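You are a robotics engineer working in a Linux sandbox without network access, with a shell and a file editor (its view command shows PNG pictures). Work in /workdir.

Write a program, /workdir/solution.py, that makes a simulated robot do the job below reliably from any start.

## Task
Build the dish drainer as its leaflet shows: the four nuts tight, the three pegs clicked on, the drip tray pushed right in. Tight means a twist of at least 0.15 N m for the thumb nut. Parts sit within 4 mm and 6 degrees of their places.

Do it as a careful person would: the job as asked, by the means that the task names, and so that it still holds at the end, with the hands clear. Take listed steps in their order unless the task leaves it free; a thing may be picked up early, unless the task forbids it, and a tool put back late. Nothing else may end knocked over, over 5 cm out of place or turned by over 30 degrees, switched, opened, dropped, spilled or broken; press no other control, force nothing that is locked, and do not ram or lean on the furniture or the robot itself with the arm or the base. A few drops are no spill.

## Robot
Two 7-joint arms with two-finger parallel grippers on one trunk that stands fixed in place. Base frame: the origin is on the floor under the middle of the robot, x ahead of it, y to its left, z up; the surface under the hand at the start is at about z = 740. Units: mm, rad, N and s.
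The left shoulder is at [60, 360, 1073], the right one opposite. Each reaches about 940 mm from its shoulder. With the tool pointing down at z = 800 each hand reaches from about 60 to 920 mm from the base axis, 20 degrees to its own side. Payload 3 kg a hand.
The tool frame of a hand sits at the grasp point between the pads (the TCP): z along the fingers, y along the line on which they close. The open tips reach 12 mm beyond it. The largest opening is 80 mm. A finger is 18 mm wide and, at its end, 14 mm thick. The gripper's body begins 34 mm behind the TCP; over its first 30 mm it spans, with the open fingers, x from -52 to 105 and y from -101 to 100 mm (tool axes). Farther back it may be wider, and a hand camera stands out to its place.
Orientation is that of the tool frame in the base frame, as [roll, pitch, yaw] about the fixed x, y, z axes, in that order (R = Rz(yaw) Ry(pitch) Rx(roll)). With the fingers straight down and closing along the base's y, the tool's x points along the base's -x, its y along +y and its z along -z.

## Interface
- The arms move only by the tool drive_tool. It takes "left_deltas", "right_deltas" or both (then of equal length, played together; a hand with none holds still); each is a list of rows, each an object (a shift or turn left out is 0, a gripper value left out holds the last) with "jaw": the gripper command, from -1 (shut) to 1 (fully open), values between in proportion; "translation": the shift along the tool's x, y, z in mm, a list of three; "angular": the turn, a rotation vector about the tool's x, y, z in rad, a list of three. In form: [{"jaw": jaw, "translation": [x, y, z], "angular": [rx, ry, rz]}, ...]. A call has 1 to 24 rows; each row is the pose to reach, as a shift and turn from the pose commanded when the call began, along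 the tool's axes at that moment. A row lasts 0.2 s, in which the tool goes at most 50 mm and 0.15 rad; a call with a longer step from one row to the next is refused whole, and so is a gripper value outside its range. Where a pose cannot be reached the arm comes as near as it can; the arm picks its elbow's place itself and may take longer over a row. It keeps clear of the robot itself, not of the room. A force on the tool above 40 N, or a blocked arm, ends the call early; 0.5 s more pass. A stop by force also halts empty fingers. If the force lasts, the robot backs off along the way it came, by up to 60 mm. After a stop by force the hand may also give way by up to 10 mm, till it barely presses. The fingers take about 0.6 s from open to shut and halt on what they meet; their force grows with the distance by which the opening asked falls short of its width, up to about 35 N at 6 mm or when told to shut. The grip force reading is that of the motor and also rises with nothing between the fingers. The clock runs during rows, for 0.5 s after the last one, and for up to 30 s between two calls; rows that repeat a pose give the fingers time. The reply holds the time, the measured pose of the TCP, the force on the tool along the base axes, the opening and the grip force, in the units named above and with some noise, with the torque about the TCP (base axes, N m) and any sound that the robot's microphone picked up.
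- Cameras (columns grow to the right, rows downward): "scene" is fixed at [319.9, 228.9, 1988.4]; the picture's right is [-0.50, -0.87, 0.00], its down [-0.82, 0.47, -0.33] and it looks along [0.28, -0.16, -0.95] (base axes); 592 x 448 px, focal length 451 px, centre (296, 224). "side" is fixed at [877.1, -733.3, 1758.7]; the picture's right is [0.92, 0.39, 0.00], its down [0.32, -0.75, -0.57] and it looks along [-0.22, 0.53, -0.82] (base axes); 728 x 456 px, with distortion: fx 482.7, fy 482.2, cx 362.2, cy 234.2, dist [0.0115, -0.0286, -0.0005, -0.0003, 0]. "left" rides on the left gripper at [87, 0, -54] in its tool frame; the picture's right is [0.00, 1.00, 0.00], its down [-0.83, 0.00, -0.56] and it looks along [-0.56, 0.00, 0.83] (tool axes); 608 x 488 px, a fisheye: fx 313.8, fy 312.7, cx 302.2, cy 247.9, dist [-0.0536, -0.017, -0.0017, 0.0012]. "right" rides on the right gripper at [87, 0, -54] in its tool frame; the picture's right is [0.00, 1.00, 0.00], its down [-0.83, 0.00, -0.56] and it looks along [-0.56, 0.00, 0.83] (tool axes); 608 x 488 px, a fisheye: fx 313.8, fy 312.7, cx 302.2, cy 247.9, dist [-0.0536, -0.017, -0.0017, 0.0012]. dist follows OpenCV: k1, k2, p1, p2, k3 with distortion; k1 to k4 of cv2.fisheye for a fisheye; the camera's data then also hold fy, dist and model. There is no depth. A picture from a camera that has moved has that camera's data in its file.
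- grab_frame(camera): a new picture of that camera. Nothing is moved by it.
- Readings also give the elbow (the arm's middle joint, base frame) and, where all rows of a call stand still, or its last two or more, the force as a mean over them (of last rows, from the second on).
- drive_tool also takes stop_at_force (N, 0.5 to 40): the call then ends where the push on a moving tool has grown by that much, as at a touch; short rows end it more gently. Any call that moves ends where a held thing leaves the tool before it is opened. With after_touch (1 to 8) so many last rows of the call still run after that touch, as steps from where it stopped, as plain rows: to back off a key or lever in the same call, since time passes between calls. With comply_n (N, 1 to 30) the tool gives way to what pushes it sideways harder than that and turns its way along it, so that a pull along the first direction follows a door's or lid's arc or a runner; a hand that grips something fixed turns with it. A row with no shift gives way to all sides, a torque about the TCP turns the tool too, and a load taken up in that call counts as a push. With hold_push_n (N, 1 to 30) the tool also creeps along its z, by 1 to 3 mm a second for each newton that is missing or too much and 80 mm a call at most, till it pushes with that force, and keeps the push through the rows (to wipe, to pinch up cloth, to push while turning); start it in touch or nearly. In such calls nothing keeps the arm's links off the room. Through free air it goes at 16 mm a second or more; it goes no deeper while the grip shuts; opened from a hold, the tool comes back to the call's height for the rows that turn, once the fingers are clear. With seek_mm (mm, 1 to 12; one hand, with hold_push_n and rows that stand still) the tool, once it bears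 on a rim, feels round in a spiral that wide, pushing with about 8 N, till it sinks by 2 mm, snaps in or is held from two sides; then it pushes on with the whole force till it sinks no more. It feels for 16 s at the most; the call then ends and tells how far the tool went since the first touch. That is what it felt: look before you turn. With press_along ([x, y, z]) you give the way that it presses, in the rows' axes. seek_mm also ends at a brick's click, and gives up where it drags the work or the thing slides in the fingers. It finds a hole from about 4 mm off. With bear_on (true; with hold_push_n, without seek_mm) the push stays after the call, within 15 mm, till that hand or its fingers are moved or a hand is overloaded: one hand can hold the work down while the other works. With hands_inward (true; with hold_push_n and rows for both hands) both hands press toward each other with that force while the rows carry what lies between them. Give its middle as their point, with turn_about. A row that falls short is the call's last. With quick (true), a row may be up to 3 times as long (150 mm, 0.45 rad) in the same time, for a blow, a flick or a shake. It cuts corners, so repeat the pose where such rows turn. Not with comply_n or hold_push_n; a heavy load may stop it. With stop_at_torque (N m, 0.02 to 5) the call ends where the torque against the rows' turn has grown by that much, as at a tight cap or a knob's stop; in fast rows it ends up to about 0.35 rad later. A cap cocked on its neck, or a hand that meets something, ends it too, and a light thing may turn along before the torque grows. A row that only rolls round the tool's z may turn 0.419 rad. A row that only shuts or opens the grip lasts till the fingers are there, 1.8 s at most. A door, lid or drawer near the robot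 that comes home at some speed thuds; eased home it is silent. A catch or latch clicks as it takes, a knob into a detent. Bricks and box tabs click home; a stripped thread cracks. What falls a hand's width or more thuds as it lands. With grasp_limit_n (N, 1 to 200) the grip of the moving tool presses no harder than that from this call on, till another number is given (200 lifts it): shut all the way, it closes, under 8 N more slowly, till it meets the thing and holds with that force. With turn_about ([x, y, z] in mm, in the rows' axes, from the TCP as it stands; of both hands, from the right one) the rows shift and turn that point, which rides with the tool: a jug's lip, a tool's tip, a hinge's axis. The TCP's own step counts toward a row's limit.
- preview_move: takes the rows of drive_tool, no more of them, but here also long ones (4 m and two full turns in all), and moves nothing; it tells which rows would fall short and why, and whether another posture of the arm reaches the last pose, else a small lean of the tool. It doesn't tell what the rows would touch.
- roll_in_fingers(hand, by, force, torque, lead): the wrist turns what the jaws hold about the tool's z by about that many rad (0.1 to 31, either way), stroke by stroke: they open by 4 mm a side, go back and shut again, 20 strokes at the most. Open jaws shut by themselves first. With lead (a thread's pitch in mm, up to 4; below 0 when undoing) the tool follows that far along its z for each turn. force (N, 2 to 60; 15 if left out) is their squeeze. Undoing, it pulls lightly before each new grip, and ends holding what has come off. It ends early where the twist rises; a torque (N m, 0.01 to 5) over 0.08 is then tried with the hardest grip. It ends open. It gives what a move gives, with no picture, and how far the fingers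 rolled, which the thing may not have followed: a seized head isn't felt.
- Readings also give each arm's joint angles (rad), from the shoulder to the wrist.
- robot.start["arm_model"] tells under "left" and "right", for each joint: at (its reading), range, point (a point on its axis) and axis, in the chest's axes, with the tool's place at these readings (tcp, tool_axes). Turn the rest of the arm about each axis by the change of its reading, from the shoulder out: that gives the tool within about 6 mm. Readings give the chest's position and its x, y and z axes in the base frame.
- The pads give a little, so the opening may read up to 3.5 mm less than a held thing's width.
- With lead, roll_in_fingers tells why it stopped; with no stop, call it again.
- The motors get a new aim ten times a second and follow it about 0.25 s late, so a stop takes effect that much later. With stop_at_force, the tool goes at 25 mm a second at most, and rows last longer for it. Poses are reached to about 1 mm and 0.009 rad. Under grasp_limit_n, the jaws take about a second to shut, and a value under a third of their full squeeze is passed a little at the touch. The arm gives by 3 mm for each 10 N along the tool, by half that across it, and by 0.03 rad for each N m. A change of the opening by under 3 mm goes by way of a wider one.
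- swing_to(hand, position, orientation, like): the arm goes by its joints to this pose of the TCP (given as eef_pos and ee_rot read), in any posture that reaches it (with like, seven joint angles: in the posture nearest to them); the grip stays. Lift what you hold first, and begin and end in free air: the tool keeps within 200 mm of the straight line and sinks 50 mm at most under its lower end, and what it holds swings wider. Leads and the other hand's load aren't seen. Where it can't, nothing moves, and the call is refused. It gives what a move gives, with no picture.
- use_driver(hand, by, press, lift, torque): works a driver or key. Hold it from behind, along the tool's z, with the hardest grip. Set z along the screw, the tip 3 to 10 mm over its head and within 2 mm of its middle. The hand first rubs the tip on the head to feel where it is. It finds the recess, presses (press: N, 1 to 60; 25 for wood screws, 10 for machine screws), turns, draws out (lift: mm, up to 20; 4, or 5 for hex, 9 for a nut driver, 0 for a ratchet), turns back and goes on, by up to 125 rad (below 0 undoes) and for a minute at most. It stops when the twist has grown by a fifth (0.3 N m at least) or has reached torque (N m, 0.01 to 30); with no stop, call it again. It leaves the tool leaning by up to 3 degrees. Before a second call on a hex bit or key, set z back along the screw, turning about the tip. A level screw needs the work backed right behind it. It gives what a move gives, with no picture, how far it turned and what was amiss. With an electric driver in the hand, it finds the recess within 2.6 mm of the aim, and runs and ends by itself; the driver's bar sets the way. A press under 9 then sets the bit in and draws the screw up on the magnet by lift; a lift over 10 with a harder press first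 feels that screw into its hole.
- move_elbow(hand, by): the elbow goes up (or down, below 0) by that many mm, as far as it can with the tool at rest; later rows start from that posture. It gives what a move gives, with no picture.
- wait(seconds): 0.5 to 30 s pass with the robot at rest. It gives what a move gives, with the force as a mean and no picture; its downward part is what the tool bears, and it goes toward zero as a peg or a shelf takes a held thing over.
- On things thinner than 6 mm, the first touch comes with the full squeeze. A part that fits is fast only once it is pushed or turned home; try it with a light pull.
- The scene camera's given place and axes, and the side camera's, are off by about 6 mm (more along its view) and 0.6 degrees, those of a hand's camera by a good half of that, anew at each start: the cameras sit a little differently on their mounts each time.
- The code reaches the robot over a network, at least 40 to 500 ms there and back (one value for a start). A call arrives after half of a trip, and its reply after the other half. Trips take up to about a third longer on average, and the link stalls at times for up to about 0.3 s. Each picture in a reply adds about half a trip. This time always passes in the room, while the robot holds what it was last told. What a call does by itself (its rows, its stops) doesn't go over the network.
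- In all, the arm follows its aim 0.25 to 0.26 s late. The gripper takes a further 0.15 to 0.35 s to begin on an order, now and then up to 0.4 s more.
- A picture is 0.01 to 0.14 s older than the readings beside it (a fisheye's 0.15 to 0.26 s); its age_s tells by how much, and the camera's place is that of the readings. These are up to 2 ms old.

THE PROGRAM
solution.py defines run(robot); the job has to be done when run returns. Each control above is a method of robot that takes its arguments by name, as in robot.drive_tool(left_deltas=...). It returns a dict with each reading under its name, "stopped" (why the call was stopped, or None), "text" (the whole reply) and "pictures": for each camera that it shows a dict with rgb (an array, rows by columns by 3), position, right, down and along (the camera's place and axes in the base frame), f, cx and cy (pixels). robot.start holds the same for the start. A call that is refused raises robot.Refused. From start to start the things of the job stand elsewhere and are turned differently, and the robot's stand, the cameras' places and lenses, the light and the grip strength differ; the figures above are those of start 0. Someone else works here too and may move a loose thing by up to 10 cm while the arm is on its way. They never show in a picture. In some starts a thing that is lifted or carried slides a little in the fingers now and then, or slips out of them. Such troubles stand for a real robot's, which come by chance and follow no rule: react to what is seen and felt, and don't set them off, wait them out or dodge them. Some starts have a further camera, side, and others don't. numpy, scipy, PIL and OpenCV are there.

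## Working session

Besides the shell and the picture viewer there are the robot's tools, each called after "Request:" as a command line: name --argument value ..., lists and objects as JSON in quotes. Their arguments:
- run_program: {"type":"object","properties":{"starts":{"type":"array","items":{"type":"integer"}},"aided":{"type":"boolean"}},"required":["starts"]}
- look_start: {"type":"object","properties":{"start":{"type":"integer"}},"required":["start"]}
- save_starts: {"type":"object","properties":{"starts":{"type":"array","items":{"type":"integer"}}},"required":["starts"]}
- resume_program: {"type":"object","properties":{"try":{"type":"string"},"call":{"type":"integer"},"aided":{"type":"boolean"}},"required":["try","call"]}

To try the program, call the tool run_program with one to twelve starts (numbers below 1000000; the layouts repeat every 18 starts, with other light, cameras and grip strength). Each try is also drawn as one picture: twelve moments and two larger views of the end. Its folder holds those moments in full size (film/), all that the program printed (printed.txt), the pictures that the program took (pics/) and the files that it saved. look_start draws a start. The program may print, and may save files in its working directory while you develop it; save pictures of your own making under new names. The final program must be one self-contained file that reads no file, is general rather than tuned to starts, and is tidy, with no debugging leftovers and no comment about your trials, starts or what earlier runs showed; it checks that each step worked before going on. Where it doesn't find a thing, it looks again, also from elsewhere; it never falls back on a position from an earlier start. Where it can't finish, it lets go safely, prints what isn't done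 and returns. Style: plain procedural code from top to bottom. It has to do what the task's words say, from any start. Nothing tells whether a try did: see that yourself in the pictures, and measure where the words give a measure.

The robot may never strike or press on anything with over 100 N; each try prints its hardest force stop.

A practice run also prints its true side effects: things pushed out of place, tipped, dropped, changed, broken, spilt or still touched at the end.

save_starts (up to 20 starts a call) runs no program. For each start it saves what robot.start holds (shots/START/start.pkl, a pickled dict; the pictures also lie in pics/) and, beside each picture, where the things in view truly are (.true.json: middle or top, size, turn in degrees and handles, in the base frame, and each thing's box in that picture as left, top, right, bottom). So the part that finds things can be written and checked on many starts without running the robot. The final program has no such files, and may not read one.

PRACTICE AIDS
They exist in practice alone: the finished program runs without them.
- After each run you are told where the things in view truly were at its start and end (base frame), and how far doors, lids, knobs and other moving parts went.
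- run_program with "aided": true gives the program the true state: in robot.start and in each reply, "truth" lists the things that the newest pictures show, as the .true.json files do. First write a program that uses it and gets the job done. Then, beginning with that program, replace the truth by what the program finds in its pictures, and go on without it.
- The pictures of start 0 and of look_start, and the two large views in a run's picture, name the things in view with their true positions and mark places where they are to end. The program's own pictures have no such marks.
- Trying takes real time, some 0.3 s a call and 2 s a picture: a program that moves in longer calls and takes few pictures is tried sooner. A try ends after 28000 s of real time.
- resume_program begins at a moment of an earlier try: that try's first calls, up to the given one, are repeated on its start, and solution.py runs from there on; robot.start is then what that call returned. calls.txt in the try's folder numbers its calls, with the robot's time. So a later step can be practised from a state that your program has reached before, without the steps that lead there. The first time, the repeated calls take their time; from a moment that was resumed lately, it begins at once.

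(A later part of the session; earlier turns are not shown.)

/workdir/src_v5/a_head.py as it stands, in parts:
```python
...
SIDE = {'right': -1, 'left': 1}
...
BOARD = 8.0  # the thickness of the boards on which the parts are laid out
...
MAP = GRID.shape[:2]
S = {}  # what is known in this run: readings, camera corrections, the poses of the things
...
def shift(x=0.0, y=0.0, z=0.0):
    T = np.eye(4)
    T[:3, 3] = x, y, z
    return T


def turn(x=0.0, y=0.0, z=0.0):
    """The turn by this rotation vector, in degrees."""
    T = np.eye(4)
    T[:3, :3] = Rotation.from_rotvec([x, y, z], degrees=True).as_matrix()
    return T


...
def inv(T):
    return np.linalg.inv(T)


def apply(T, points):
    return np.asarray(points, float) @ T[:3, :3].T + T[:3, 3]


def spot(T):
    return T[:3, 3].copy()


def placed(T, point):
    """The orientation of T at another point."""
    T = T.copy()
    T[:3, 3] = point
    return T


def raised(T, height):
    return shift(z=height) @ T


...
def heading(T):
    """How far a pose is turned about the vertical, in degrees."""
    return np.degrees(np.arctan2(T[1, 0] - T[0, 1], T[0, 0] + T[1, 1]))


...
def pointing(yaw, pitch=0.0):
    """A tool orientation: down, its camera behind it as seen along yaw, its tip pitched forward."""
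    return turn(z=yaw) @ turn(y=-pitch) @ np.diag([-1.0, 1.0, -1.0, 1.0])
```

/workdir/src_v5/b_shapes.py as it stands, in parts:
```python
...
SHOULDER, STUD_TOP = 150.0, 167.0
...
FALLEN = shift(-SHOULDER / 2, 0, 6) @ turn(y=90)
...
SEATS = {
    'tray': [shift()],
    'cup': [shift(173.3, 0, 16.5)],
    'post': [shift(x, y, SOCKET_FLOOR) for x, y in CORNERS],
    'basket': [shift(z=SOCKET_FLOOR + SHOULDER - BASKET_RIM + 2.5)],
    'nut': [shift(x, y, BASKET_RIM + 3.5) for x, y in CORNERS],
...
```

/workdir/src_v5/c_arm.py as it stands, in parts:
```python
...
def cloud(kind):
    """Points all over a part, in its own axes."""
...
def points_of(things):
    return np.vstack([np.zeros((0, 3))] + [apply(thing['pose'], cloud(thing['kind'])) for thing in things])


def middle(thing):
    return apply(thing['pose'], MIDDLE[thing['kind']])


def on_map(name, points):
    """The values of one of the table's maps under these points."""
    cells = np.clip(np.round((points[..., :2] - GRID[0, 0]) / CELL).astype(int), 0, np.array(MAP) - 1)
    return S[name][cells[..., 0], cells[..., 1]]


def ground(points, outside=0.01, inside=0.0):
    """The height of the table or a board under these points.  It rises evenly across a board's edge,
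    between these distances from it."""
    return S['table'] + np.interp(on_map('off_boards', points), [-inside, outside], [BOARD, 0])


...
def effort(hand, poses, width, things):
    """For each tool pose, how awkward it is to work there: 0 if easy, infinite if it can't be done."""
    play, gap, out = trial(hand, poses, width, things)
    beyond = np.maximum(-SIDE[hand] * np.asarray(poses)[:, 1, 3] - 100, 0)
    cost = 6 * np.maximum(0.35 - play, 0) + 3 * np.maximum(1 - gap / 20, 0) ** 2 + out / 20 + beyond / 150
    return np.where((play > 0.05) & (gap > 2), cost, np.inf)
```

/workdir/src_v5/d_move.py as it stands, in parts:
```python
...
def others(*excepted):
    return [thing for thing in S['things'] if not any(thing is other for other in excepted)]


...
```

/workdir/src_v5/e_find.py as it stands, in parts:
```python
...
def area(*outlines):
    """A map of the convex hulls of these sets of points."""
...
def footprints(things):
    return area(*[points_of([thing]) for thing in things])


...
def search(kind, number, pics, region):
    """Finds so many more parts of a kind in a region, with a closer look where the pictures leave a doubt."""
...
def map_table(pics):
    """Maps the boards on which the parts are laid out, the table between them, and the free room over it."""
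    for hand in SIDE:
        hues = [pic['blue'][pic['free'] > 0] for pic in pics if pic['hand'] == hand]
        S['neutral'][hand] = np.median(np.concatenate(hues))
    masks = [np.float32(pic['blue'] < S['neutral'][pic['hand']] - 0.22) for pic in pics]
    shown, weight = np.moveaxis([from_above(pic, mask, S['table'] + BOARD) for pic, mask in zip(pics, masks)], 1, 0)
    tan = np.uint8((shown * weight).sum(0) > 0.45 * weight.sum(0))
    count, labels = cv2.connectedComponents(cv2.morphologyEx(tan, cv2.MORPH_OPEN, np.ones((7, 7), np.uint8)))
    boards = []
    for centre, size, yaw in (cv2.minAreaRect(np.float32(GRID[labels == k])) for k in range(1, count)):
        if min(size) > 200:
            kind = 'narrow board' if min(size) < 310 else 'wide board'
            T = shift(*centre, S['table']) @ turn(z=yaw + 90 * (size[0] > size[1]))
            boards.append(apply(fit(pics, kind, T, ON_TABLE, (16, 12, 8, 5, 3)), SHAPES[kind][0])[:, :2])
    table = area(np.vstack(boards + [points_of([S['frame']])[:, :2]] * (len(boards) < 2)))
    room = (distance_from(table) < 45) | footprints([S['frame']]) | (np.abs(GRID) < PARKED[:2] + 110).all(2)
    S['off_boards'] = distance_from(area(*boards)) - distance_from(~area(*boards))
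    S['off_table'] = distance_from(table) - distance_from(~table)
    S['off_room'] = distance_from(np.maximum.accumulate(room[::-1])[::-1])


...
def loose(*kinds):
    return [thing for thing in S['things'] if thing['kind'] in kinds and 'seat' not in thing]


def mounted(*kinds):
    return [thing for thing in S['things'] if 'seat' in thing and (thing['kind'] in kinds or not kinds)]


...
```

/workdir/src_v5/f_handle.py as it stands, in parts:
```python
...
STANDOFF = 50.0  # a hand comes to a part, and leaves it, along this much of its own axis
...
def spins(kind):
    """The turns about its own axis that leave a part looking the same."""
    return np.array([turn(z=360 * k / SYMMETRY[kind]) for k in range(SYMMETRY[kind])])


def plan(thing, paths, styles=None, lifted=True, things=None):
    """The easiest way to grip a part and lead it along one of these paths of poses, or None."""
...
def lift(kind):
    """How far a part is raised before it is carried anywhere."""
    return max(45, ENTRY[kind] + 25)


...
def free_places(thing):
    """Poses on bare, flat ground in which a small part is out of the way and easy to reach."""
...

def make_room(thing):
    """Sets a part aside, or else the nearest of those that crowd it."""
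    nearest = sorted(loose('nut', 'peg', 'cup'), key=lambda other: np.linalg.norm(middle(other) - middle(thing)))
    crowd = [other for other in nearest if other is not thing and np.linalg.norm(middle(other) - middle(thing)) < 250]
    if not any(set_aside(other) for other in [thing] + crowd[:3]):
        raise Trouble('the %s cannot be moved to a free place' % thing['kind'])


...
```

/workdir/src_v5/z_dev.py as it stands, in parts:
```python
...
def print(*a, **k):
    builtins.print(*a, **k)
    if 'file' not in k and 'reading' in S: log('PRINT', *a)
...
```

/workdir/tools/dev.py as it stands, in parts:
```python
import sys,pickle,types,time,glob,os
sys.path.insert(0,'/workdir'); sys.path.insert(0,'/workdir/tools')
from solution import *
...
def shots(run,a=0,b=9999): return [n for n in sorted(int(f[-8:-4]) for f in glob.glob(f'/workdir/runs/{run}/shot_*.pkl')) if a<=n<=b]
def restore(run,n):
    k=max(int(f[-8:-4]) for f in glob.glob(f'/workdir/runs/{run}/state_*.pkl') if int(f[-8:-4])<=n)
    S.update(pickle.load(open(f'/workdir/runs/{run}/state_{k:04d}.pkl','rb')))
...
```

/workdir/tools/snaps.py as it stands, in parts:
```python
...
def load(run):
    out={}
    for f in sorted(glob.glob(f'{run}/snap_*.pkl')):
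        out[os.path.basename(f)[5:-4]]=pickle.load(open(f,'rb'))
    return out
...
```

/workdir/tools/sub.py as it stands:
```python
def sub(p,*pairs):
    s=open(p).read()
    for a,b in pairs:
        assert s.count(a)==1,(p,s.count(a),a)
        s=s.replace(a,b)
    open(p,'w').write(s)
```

View /workdir/runs/033_start1011/film.png

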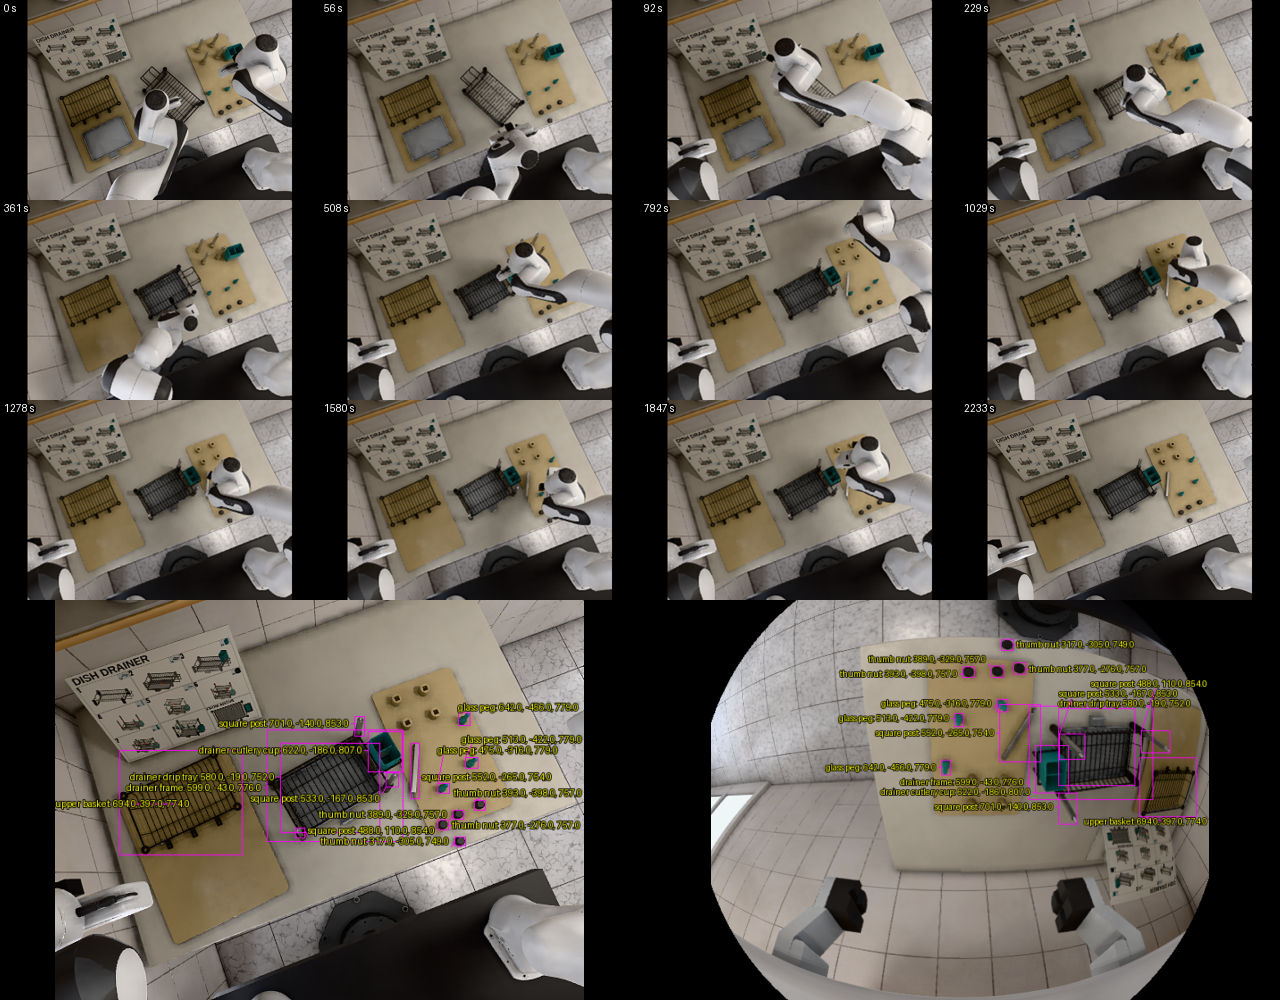

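```bash
cd /workdir && grep -H -A6 "slipped" runs/0[23]*/dev.log | grep -v "TEXT\|RECOVER\|^--\|Trouble\|raise" | grep "slipped\|found\|Giving" | grep -v TEST | cut -c1-190; grep -H "slipped" runs/0[23]*/printed.txt | grep -v TEST | cut -c1-150
```

```text
runs/027_start34/dev.log: 240.6 #97  PRINT Setback: the frame slipped out of the fingers.
runs/027_start34/dev.log- 267.9 #110  found frame ['[688.1 -35.1 739.8] y-169.4 t[0.1 0.1]']
runs/027_start34/dev.log: 303.3 #125  PRINT Setback: the frame slipped out of the fingers.
runs/027_start34/dev.log- 326.6 #137  found frame ['[693.4 -62.4 739.8] y-169.4 t[0.1 0. ]']
runs/027_start34/dev.log: 361.8 #151  PRINT Setback: the frame slipped out of the fingers.
runs/027_start34/dev.log- 384.8 #163  found frame ['[697.8 -88.1 740.1] y-169.6 t[0.1 0. ]']
runs/027_start34/dev.log: 419.7 #177  PRINT Setback: the frame slipped out of the fingers.
runs/027_start34/dev.log- 448.0 #190  found frame ['[692.3 -58.2 740.1] y-169.6 t[ 0.1 -0. ]']
runs/027_start34/dev.log: 497.9 #209  PRINT Setback: the frame slipped out of the fingers.
runs/027_start34/dev.log- 523.4 #222  found frame ['[686.2 -28.9 740. ] y-169.6 t[-0.  0.]']
runs/027_start34/dev.log: 567.7 #241  PRINT Setback: the frame slipped out of the fingers.
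runs/028_start24/dev.log: 655.1 #281  PRINT Setback: the post slipped out of the fingers.
runs/029_start36/dev.log-1322.6 #595  found nut ['[705.1  49.9 893.3] y0.0 t[0. 0.]']
runs/029_start36/dev.log-1894.6 #855  found peg ['[670.  -58.4 893.7] y0.0 t[0. 0.]']
runs/029_start37/dev.log- 499.4 #192  found cup ['[582.9 -14.1 777.1] y98.5 t[-0.4 -0.3]']
runs/029_start37/dev.log- 695.1 #286  found post ['[410.5  48.5 736.4] y10.6 t[0.1 0.1]']
runs/029_start38/dev.log-1199.0 #481  found nut ['[ 619.1 -128.7  894.2] y-23.6 t[-2.5  5.7]']
runs/029_start38/dev.log-1830.7 #736  found peg ['[719.   47.6 894.3] y0.0 t[0. 0.]']
runs/029_start39/dev.log: 252.8 #96  PRINT Setback: the tray slipped out of the fingers.
runs/029_start39/dev.log- 277.4 #107  found tray ['[470.4 379.  749.1] y-84.9 t[-0.3  0.2]']
runs/029_start40/dev.log- 520.0 #209  found cup ['[550.3  54.4 778. ] y89.8 t[-0.1 -0. ]']
runs/029_start40/dev.log- 686.2 #291  found post ['[ 612.8 -102.9  778.1] y0.5 t[-0.5  0.1]']
runs/029_start40/dev.log-1236.3 #536  found nut ['[574.2 -23.5 893.6] y0.0 t[0. 0.]']
runs/029_start51/dev.log:1703.5 #659  PRINT Setback: the post slipped out of the fingers.
runs/030_start55/dev.log- 465.5 #186  found cup ['[380.4  -4.5 769.2] y104.1 t[-12.  78.]']
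runs/031_start57/dev.log- 696.5 #293  found post ['[339.9 -96.6 744.5] y79.3 t[10.8 79.1]']
runs/031_start59/dev.log- 688.8 #292  found post ['[358.2 -77.7 747.6] y46.0 t[45.6 44.4]']
runs/031_start60/dev.log- 717.1 #314  found post ['[354.9  21.3 744.9] y73.1 t[15.8 74.2]']
runs/031_start64/dev.log- 757.9 #361  found post ['[329.   -5.2 744.6] y90.7 t[-0.1 89.7]']
runs/033_start1004/dev.log:1460.1 #614  PRINT Setback: the nut slipped out of the fingers.
runs/033_start1004/dev.log-1474.6 #623  found nut ['[ 470.7 -549.4  739.8] y0.0 t[0. 0.]']
runs/033_start1011/dev.log: 437.2 #169  PRINT Setback: the cup slipped out of the fingers.
runs/033_start1011/dev.log- 456.8 #179  found cup ['[ 714.6 -458.6  748.3] y15.6 t[ 0.2 -0.6]']
runs/033_start1011/dev.log: 618.1 #257  PRINT Setback: the post slipped out of the fingers.
runs/033_start1011/dev.log- 678.8 #274  found post ['[ 625.9 -302.6  753.8] y153.7 t[-63.3  26.7]']
runs/027_start34/printed.txt:Setback: the frame slipped out of the fingers.
runs/027_start34/printed.txt:Setback: the frame slipped out of the fingers.
runs/027_start34/printed.txt:Setback: the frame slipped out of the fingers.
runs/027_start34/printed.txt:Setback: the frame slipped out of the fingers.
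runs/027_start34/printed.txt:Setback: the frame slipped out of the fingers.
runs/027_start34/printed.txt:Setback: the frame slipped out of the fingers.
runs/028_start24/printed.txt:Setback: the post slipped out of the fingers.
runs/029_start39/printed.txt:Setback: the tray slipped out of the fingers.
runs/029_start51/printed.txt:Setback: the post slipped out of the fingers.
runs/033_start1004/printed.txt:Setback: the nut slipped out of the fingers.
runs/033_start1011/printed.txt:Setback: the cup slipped out of the fingers.
runs/033_start1011/printed.txt:Setback: the post slipped out of the fingers.
```

```bash
cd /workdir && for s in 1005 1007 1008; do echo == $s; grep -B12 -A14 "Setback" runs/033_start$s/dev.log | cut -c1-230; done
```

```text
== 1005
1618.6 #627  lowered [0.8 0.7 9.4] y-0.1 t[-0.3  0.1] [0.7 0.1 0.3] True
1636.1 #629  regard [ 0.   0.1 -0. ] r[0. 0. 0.] 0.15 
1641.2 #632  regard [-0.  0. -0.] r[ 0. -0.  0.] 0.24 
1641.2 #632  drainer [-0.4  0.3 -0. ] y0.0 t[0. 0.] 1
1647.9 #635  lowered [-0.5  0.5  9.1] y-0.2 t[-0.1 -0.4] [ 0.1 -1.5  0.1] True
1654.5 #636  ! drive_tool stopped in row 2 (right hand): it sank and bears again, or is held from two sides; the commanded pose is now the measured one [] [652.9 175.8 954.5] [-0.72 -0.99  4.63]
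1654.5 #637  regard [ 0. -0.  0.] r[0. 0. 0.] 0.14 
1659.5 #640  regard [-0.  0. -0.] r[-0.  0.  0.] 0.13 
1659.5 #640  drainer [ 0.3 -0.  -0. ] y0.0 t[0. 0.] 1
1667.8 #644  lowered [0.1 0.4 9. ] y-0.0 t[0. 0.] [-0.7  0.2 -0.6] True
1674.4 #645  ! drive_tool stopped in row 2 (right hand): it sank and bears again, or is held from two sides; the commanded pose is now the measured one [] [652.1 175.8 954.6] [-0.49 -0.11  4.68]
1674.4 #646  regard [ 0. -0.  0.] r[0. 0. 0.] 0.16 
1677.2 #647  PRINT Setback: the nut does not go into its place.
1677.2 #647  RECOVER
1708.6 #658    lowered [0.2 0.1 2.6] y0.2 t[-0.1 -0.1] [1.3 0.7 0.5] True
1739.7 #667  located nut [ 570.9 -413.3  748.7] y0.0 t[0. 0.] 0.89 
1764.5 #674  closed right nut cost 4.1 pitch 12 w 24.8 path 0
1767.6 #676  regard [-0.3  0.2 -0.4] r[-0.1 -0.1 -0. ] 0.97 
1791.5 #682  regard [-0.   0.1 -0. ] r[-0. -0. -0.] 0.61 
1791.5 #682  drainer [ 0.  -0.1  0. ] y0.0 t[0. 0.] 1
1803.0 #688  lowered [ 0.1 -0.7  6.7] y-0.4 t[ 0.1 -0.2] [0.4 0.7 1.5] True
1809.0 #689  ! drive_tool stopped in row 2 (right hand): it sank and bears again, or is held from two sides; the commanded pose is now the measured one [] [652.1 177.2 950.5] [ 0.32 -0.71  4.62]
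1843.4 #705  drainer [ 0.   0.2 -0. ] y-0.0 t[0. 0.] 2
1843.4 #705  on seat nut [ 1.2 -1.1  6.4] y-50.3 t[0. 0.] 
1855.1 #709  closed left nut cost 1.0 pitch 0 w 25.2 path 0
1924.2 #727  roll stopped 35.4 [653.2 178.4 940.2] [ 1.   1.2 -0.1] [0.02, -0.05, 0.07]
1949.2 #746  tight 0.24978567101170962 turned 36.3 twist 0.28 [653.1 178.4 940.4] [ 1.8 -3.4  1.4]
== 1007
 292.7 #111  regard [ 0.5 -0.1  0.6] r[-1.8  0.6 -0.5] 0.99 
 307.5 #117  lowered [-0.3  0.2  0.3] y0.3 t[ 0.1 -0.1] [ 0.8  1.2 -0.9] True
 320.0 #123  FIND AGAIN tray
 340.6 #134  found tray ['[372.9  -1.  739.6] y-80.7 t[-0.8 -0. ]']
 351.5 #139  located tray [373.2  -1.8 739.3] y-80.5 t[ 0.3 -0.4] 0.83 
 351.5 #139  drainer [ 0.  -0.1  0. ] y0.0 t[0. 0.] 2
 368.8 #149  closed left tray cost 0.4 pitch 0 w 2.4 path 0
 411.5 #167  pushed True left [0. 1. 0.] y-0.0 t[0. 0.]
 424.4 #174  drainer [-0.2 -0.1  0. ] y-0.0 t[0. 0.] 2
 424.4 #174  on seat tray [-0.9  2.1  0. ] y0.1 t[0. 0.] 
 424.4 #174  == fit_part cup
 447.9 #188  located cup [ 932.8 -299.8  740.4] y23.7 t[ 0.6 -0.6] 0.96 
 465.5 #192  PRINT Setback: the fingers met something on their way to the cup.
 465.5 #192  RECOVER
 480.2 #198  located cup [ 941.7 -300.2  740. ] y23.9 t[-0.  -0.2] 1.00 
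 504.2 #205  closed right cup cost 10.3 pitch 25 w 2.7 path 0
 508.3 #207  regard [1.1 0.5 1.8] r[-0.9  0.2  0.5] 0.99 
 517.3 #213  regard [ 0.1  0.1 -0. ] r[-0.   0.  -0.1] 0.99 
 517.3 #213  drainer [-0.3  0.2  0. ] y-0.0 t[0. 0.] 1
 527.4 #217  lowered [ 0.8 -0.4  0.2] y0.0 t[-0.3  0.1] [-0.9  0.  -0.7] True
 539.9 #224  drainer [ 0.2 -0.   0. ] y-0.0 t[0. 0.] 2
 539.9 #224  on seat cup [-1.6  0.5  0.1] y-179.8 t[0. 0.] 
 539.9 #224  == fit_part post
 550.3 #229  located post [ 689.  -334.5  747.9] y90.1 t[-0.  0.] 0.87 
 563.5 #237  closed right post cost 1.1 pitch 0 w 11.5 path 3
 567.2 #239  regard [0.1 0.2 0.2] r[ 0.1 -0.  -0. ] 0.94 
 571.3 #241  regard [ 0.  -0.1  0.1] r[-0.  0. -0.] 0.98 
== 1008
 227.0 #100  located frame [648.9  47.1 739.7] y3.1 t[-0.3  0.1] 0.99 
 247.1 #110  closed right frame cost 0.1 pitch 12 w 3.7 path 0
 252.6 #112  regard [ 0.5 -2.3  0.1] r[-7.8 -0.3 -0. ] 0.96 
 280.3 #124  located frame [695.1 -16.3 739.9] y-81.1 t[-0.2  0.1] 0.98 
 280.3 #124  == fit_tray
 303.1 #134  located tray [583.2 368.6 747.6] y-110.9 t[ 0.1 -0. ] 0.93 
 317.7 #143  closed left tray cost 0.0 pitch 0 w 2.4 path 0
 320.5 #145  regard [-0.4 -0.6 -1.1] r[-1.1  0.3 -0.1] 0.92 
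 340.0 #155  lowered [1.2 0.4 0.7] y-0.1 t[ 0.  -0.1] [ 0.1 -0.3  0.7] True
 367.7 #172  located tray [496.5 -48.8 740.2] y-81.2 t[0.4 0.2] 0.72 
 367.7 #172  drainer [-0.2  0.2  0. ] y0.0 t[0. 0.] 4
 389.9 #183  closed left tray cost 0.0 pitch 0 w 2.4 path 0
 442.3 #215  PRINT Setback: the tray does not go in between the runners.
 442.3 #215  RECOVER
 464.9 #228  located tray [499.1 -47.3 740.1] y-81.2 t[0.2 0.3] 0.71 
 464.9 #228  drainer [0.7 3.  0. ] y0.1 t[0. 0.] 4
 486.4 #238  closed left tray cost 0.2 pitch 0 w 2.8 path 0
 524.1 #252  pushed True left [-0.   0.6  0. ] y0.0 t[0. 0.]
 535.7 #259  drainer [ 0.3 -0.2  0. ] y-0.0 t[0. 0.] 2
 535.7 #259  on seat tray [-0.6  2.4  0. ] y0.5 t[0. 0.] 
 535.7 #259  == fit_part cup
 555.8 #270  located cup [ 636.8 -514.   744. ] y95.5 t[  0.4 -10.9] 0.95 
 574.8 #276  closed right cup cost 3.9 pitch 25 w 2.8 path 0
 578.9 #278  regard [ 0.2 -0.5 -0. ] r[-0.   0.   1.1] 0.64 
 589.8 #283  regard [-0.1  0.  -1.1] r[-0.6  0.3  0.7] 0.83 
 589.8 #283  drainer [-0.1  0.5  0. ] y0.0 t[0. 0.] 1
 599.8 #287  lowered [ 0.5 -0.6  0.7] y0.1 t[-0.1  0.1] [ 0.   0.3 -0.1] True
```

```bash
cd /workdir && nproc && free -g | head -2 && cat > /tmp/rake_edit.py <<'E'
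import sys; sys.path.insert(0,'/workdir/tools')
from sub import sub
sub('/workdir/src/f_handle.py',
('''def make_room(thing):
    """Sets a part aside, or else the nearest of those that crowd it."""
''','''def sweep(post, direction):
    """The distances by which a fallen post can slide in this direction without meeting a thing, a step or an edge."""
    points, obstacles = points_of([post]), points_of(others(post))
    gap, floor = min(cdist(points, obstacles).min(), 10), ground(points).max()
    for far in range(15, 151, 15):
        moved = points + far * direction
        if cdist(moved, obstacles).min() < gap or ground(moved).max() > floor or on_map('off_table', moved).max() > 0:
            return
        yield far


def plan_push(post):
    """The easiest push that brings a fallen post to where a hand can straddle it: hand, tool poses, shift; or None."""
    flat = min(post['pose'] @ spins('post') @ inv(FALLEN), key=lean)
    flat, things, best = placed(turn(z=heading(flat)), spot(flat)), others(post), (np.inf, None)
    straddles = np.array([flat @ shift(x, 0, 14) @ pointing(yaw) for x in (-45, 20, 55) for yaw in (0, 180)])
    contacts = [flat @ turn(z=yaw) @ shift(-6, y) for yaw in (90, -90) for y in (0, -30, 30)]
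    for contact in contacts + [flat @ shift(-SHOULDER / 2), flat @ shift(STUD_TOP - SHOULDER / 2) @ turn(z=180)]:
        for far in sweep(post, contact[:3, 0]):
            offset = shift(*far * contact[:3, 0])
            cost = far / 100 + min(effort(hand, offset @ straddles, 30, mounted() + [S['frame']] + loose('holder')).min() for hand in SIDE)
            if cost >= best[0]:
                continue
            for hand in SIDE:
                for yaw in range(0, 360, 30):
                    for pitch in (0, -15, 15):
                        T = shift(z=15 + abs(pitch) / 7.5) @ pointing(yaw, pitch)
                        path = [contact @ shift(x) @ T for x in (-21, far - 12)]
                        path = [path[0] @ shift(z=-STANDOFF)] + path
                        total = cost + effort(hand, np.array(path), 0, things).max()
                        best = min(best, (total, (hand, path, offset)), key=lambda item: item[0])
    return best[1]


def make_room(thing):
    """Sets a part aside, or else the nearest of those that crowd it."""
'''))
E
python3 /tmp/rake_edit.py && : > /tmp/m0.py && ./mk.sh /tmp/m0.py && cat > tools/fallen.py <<'E'
"""offline: random fallen posts; how many can be recovered by planning alone"""
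import os; os.environ['OMP_NUM_THREADS']='1'; os.environ['OPENBLAS_NUM_THREADS']='1'
import sys,re; sys.path.insert(0,'/workdir/tools')
from dev import *
import multiprocessing as mp
def cases():
    out=[]
    for s in range(1000,1012):
        run=f'033_start{s}'
        calls=[int(re.search(r'#(\d+)',l).group(1)) for l in open(f'/workdir/runs/{run}/dev.log') if '== fit_part post' in l]
        out+=[(run,c) for c in calls[:2 if s==1011 else 4]]
    return out
def setup(run,c,seed):
    restore(run,c); S['reading']=pickle.load(open(f'/workdir/runs/{run}/shot_{shots(run,c)[0]:04d}.pkl','rb'))['read']; S['tried']=[]
    rng=np.random.default_rng(seed); post=sorted(loose('post'),key=urgency)[0]
    free=[k for k in range(4) if k not in [t['seat'] for t in mounted('post')]]
    seat=spot(S['frame']['pose']@SEATS['post'][rng.choice(free)]); home=spot(post['pose'])
    obst=points_of(others(post))
    for _ in range(500):
        foot=home+(seat-home)*rng.uniform(0,0.8)+rng.normal(0,25,3); a=rng.uniform(0,360)
        flat=shift(*foot[:2],740)@turn(z=a)@shift(75)
        pts=apply(flat@FALLEN,cloud('post')); g=ground(pts)
        if on_map('off_table',pts).max()>0: continue
        share=(g>S['table']+4).mean()
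        flat[2,3]=S['table']+BOARD*(share>0)
        if 0<share<0.5:
            ends=ground(apply(flat,[[-75,0,0],[92,0,0]])); flat=raised(flat,-3)@turn(y=-np.sign(ends[1]-ends[0])*3.5)
        if footprints([S['frame']])[area(middle({'kind':'post','pose':flat@FALLEN})[None])].any(): continue
        if cdist(apply(flat@FALLEN,cloud('post')),obst).min()>3: break
    post.update(pose=flat@FALLEN,lost=False)
    return post,[SEATS['post'][k] for k in free]
def ideal_aside(thing):
    places=free_places(thing)
    way=places and plan(thing,[[p,raised(p,lift(thing['kind']))] for p in places])
    if way: thing['pose']=places[way['path']]@way['spin']
    return bool(way)
def chain(job):
    run,c,seed=job; post,seats=setup(run,c,seed); steps=[]; t0=time.time(); first=post['pose']
    paths=[[raised(S['frame']['pose']@s,z) for z in (0,lift('post'))] for s in seats]
    for _ in range(7):
        if plan(post,paths): steps.append('OK'); break
        if ideal_aside(post): steps.append('aside'); continue
        push=plan_push(post)
        if push: post['pose']=push[2]@post['pose']; steps.append('rake%d'%np.linalg.norm(spot(push[2]))); continue
        nearest=sorted(loose('nut','peg','cup'),key=lambda o:np.linalg.norm(middle(o)-middle(post)))
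        crowd=[o for o in nearest if np.linalg.norm(middle(o)-middle(post))<250]
        moved=next((o for o in crowd[:3] if ideal_aside(o)),None)
        if not moved: break
        steps.append(moved['kind'])
    r=(job,steps,time.time()-t0,middle(dict(post,pose=first)).round())
    print(*r,flush=True); return r
if __name__=='__main__':
    jobs=[(r,c,k+int(sys.argv[1])) for k,(r,c) in enumerate(cases())]
    if len(sys.argv)>2: jobs=[j for j in jobs if str(j[2]) in sys.argv[2:]]
    R=mp.Pool(os.cpu_count()).map(chain,jobs,1)
    print('ok',sum(r[1][-1:]==['OK'] for r in R),'of',len(R),'with rake',sum(r[1][-1:]==['OK'] and any('rake' in s for s in r[1]) for r in R))
E
timeout 560 python3 tools/fallen.py 0
```

```text
2
               total        used        free      shared  buff/cache   available
Mem:               3           0           3           0           0           3
('033_start1000', 245, 0) ['peg', 'peg', 'peg', 'peg', 'peg', 'peg', 'peg'] 67.49546575546265 [ 544. -112.  750.]
('033_start1000', 301, 2) ['peg', 'peg', 'peg', 'peg', 'peg', 'peg', 'peg'] 55.66277813911438 [ 629. -129.  752.]
('033_start1000', 332, 3) ['rake15', 'OK'] 13.162537097930908 [ 683. -202.  754.]
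('033_start1001', 242, 4) [] 21.02518892288208 [ 688. -206.  751.]
('033_start1000', 272, 1) ['peg', 'peg', 'peg', 'peg', 'peg', 'peg', 'peg'] 213.9325876235962 [ 666. -182.  754.]
('033_start1001', 310, 6) ['OK'] 2.1016435623168945 [767. -25. 746.]
('033_start1001', 348, 7) [] 21.31401014328003 [693. -72. 746.]
('033_start1001', 273, 5) ['peg', 'peg', 'peg', 'peg', 'peg', 'peg', 'peg'] 106.39640665054321 [ 674. -373.  754.]
('033_start1002', 245, 9) ['OK'] 2.262695789337158 [ 682. -226.  746.]
('033_start1002', 274, 10) ['peg', 'peg', 'peg', 'peg', 'peg', 'peg', 'peg'] 63.59433650970459 [ 690. -321.  754.]
('033_start1002', 310, 11) ['rake15', 'aside', 'OK'] 15.179640769958496 [ 743. -182.  746.]
('033_start1002', 210, 8) ['peg', 'peg', 'peg', 'peg', 'peg', 'peg', 'peg'] 135.65227603912354 [ 614. -283.  754.]
('033_start1003', 231, 13) ['OK'] 2.9636573791503906 [ 485. -201.  754.]
('033_start1003', 258, 14) ['rake45', 'OK'] 18.866206169128418 [ 574. -180.  754.]
('033_start1003', 286, 15) [] 10.679142713546753 [661. -72. 751.]
('033_start1004', 205, 16) ['OK'] 3.9398956298828125 [399. -32. 746.]
('033_start1003', 199, 12) ['peg', 'peg', 'peg', 'peg', 'peg', 'peg', 'peg'] 190.46443581581116 [ 606. -180.  754.]
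('033_start1004', 276, 18) [] 8.2357497215271 [ 699. -178.  750.]
```

```bash
cd /workdir && pkill -f fallen.py; cat > /tmp/t20.py <<'E'
import sys; sys.path.insert(0,'/workdir/tools')
from fallen import *
def top(post,extra=()):
    im=np.zeros(MAP+(3,),np.uint8); im[S['off_table']<0]=60; im[S['off_boards']<0]=(60,110,130)
    im=cv2.resize(im,None,fx=2,fy=2,interpolation=0)
    for t in sorted(S['things'],key=lambda t:t is post):
        p=points_of([t])
        for x,y,z in p[p[:,2].argsort()]:
            c=(0,0,255) if t is post else (255,255,255) if z>880 else (255,200,0) if z>830 else (0,200,0) if z>780 else (0,130,0)
            cv2.circle(im,(int((y+750)/1.5),int((x-180)/1.5)),1,c,-1)
    c=middle(post); i,j=int((c[0]-180)/1.5),int((c[1]+750)/1.5)
    im=np.pad(im,((200,200),(200,200),(0,0)))[i+45:i+355,j+45:j+355]
    return np.ascontiguousarray(im[::-1,::-1])
if __name__=='__main__':
    ims=[]
    for k,(r,c) in list(enumerate(cases()))[:20]:
        post,_=setup(r,c,k); im=top(post); cv2.putText(im,str(k),(5,20),0,0.6,(255,255,0),1); ims.append(np.pad(im,((2,2),(2,2),(0,0)),constant_values=128))
    cv2.imwrite('/workdir/view/fallen.png',np.vstack([np.hstack(ims[i:i+5]) for i in range(0,20,5)]))
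E
python3 /tmp/t20.py
```

```text
(no output)
```

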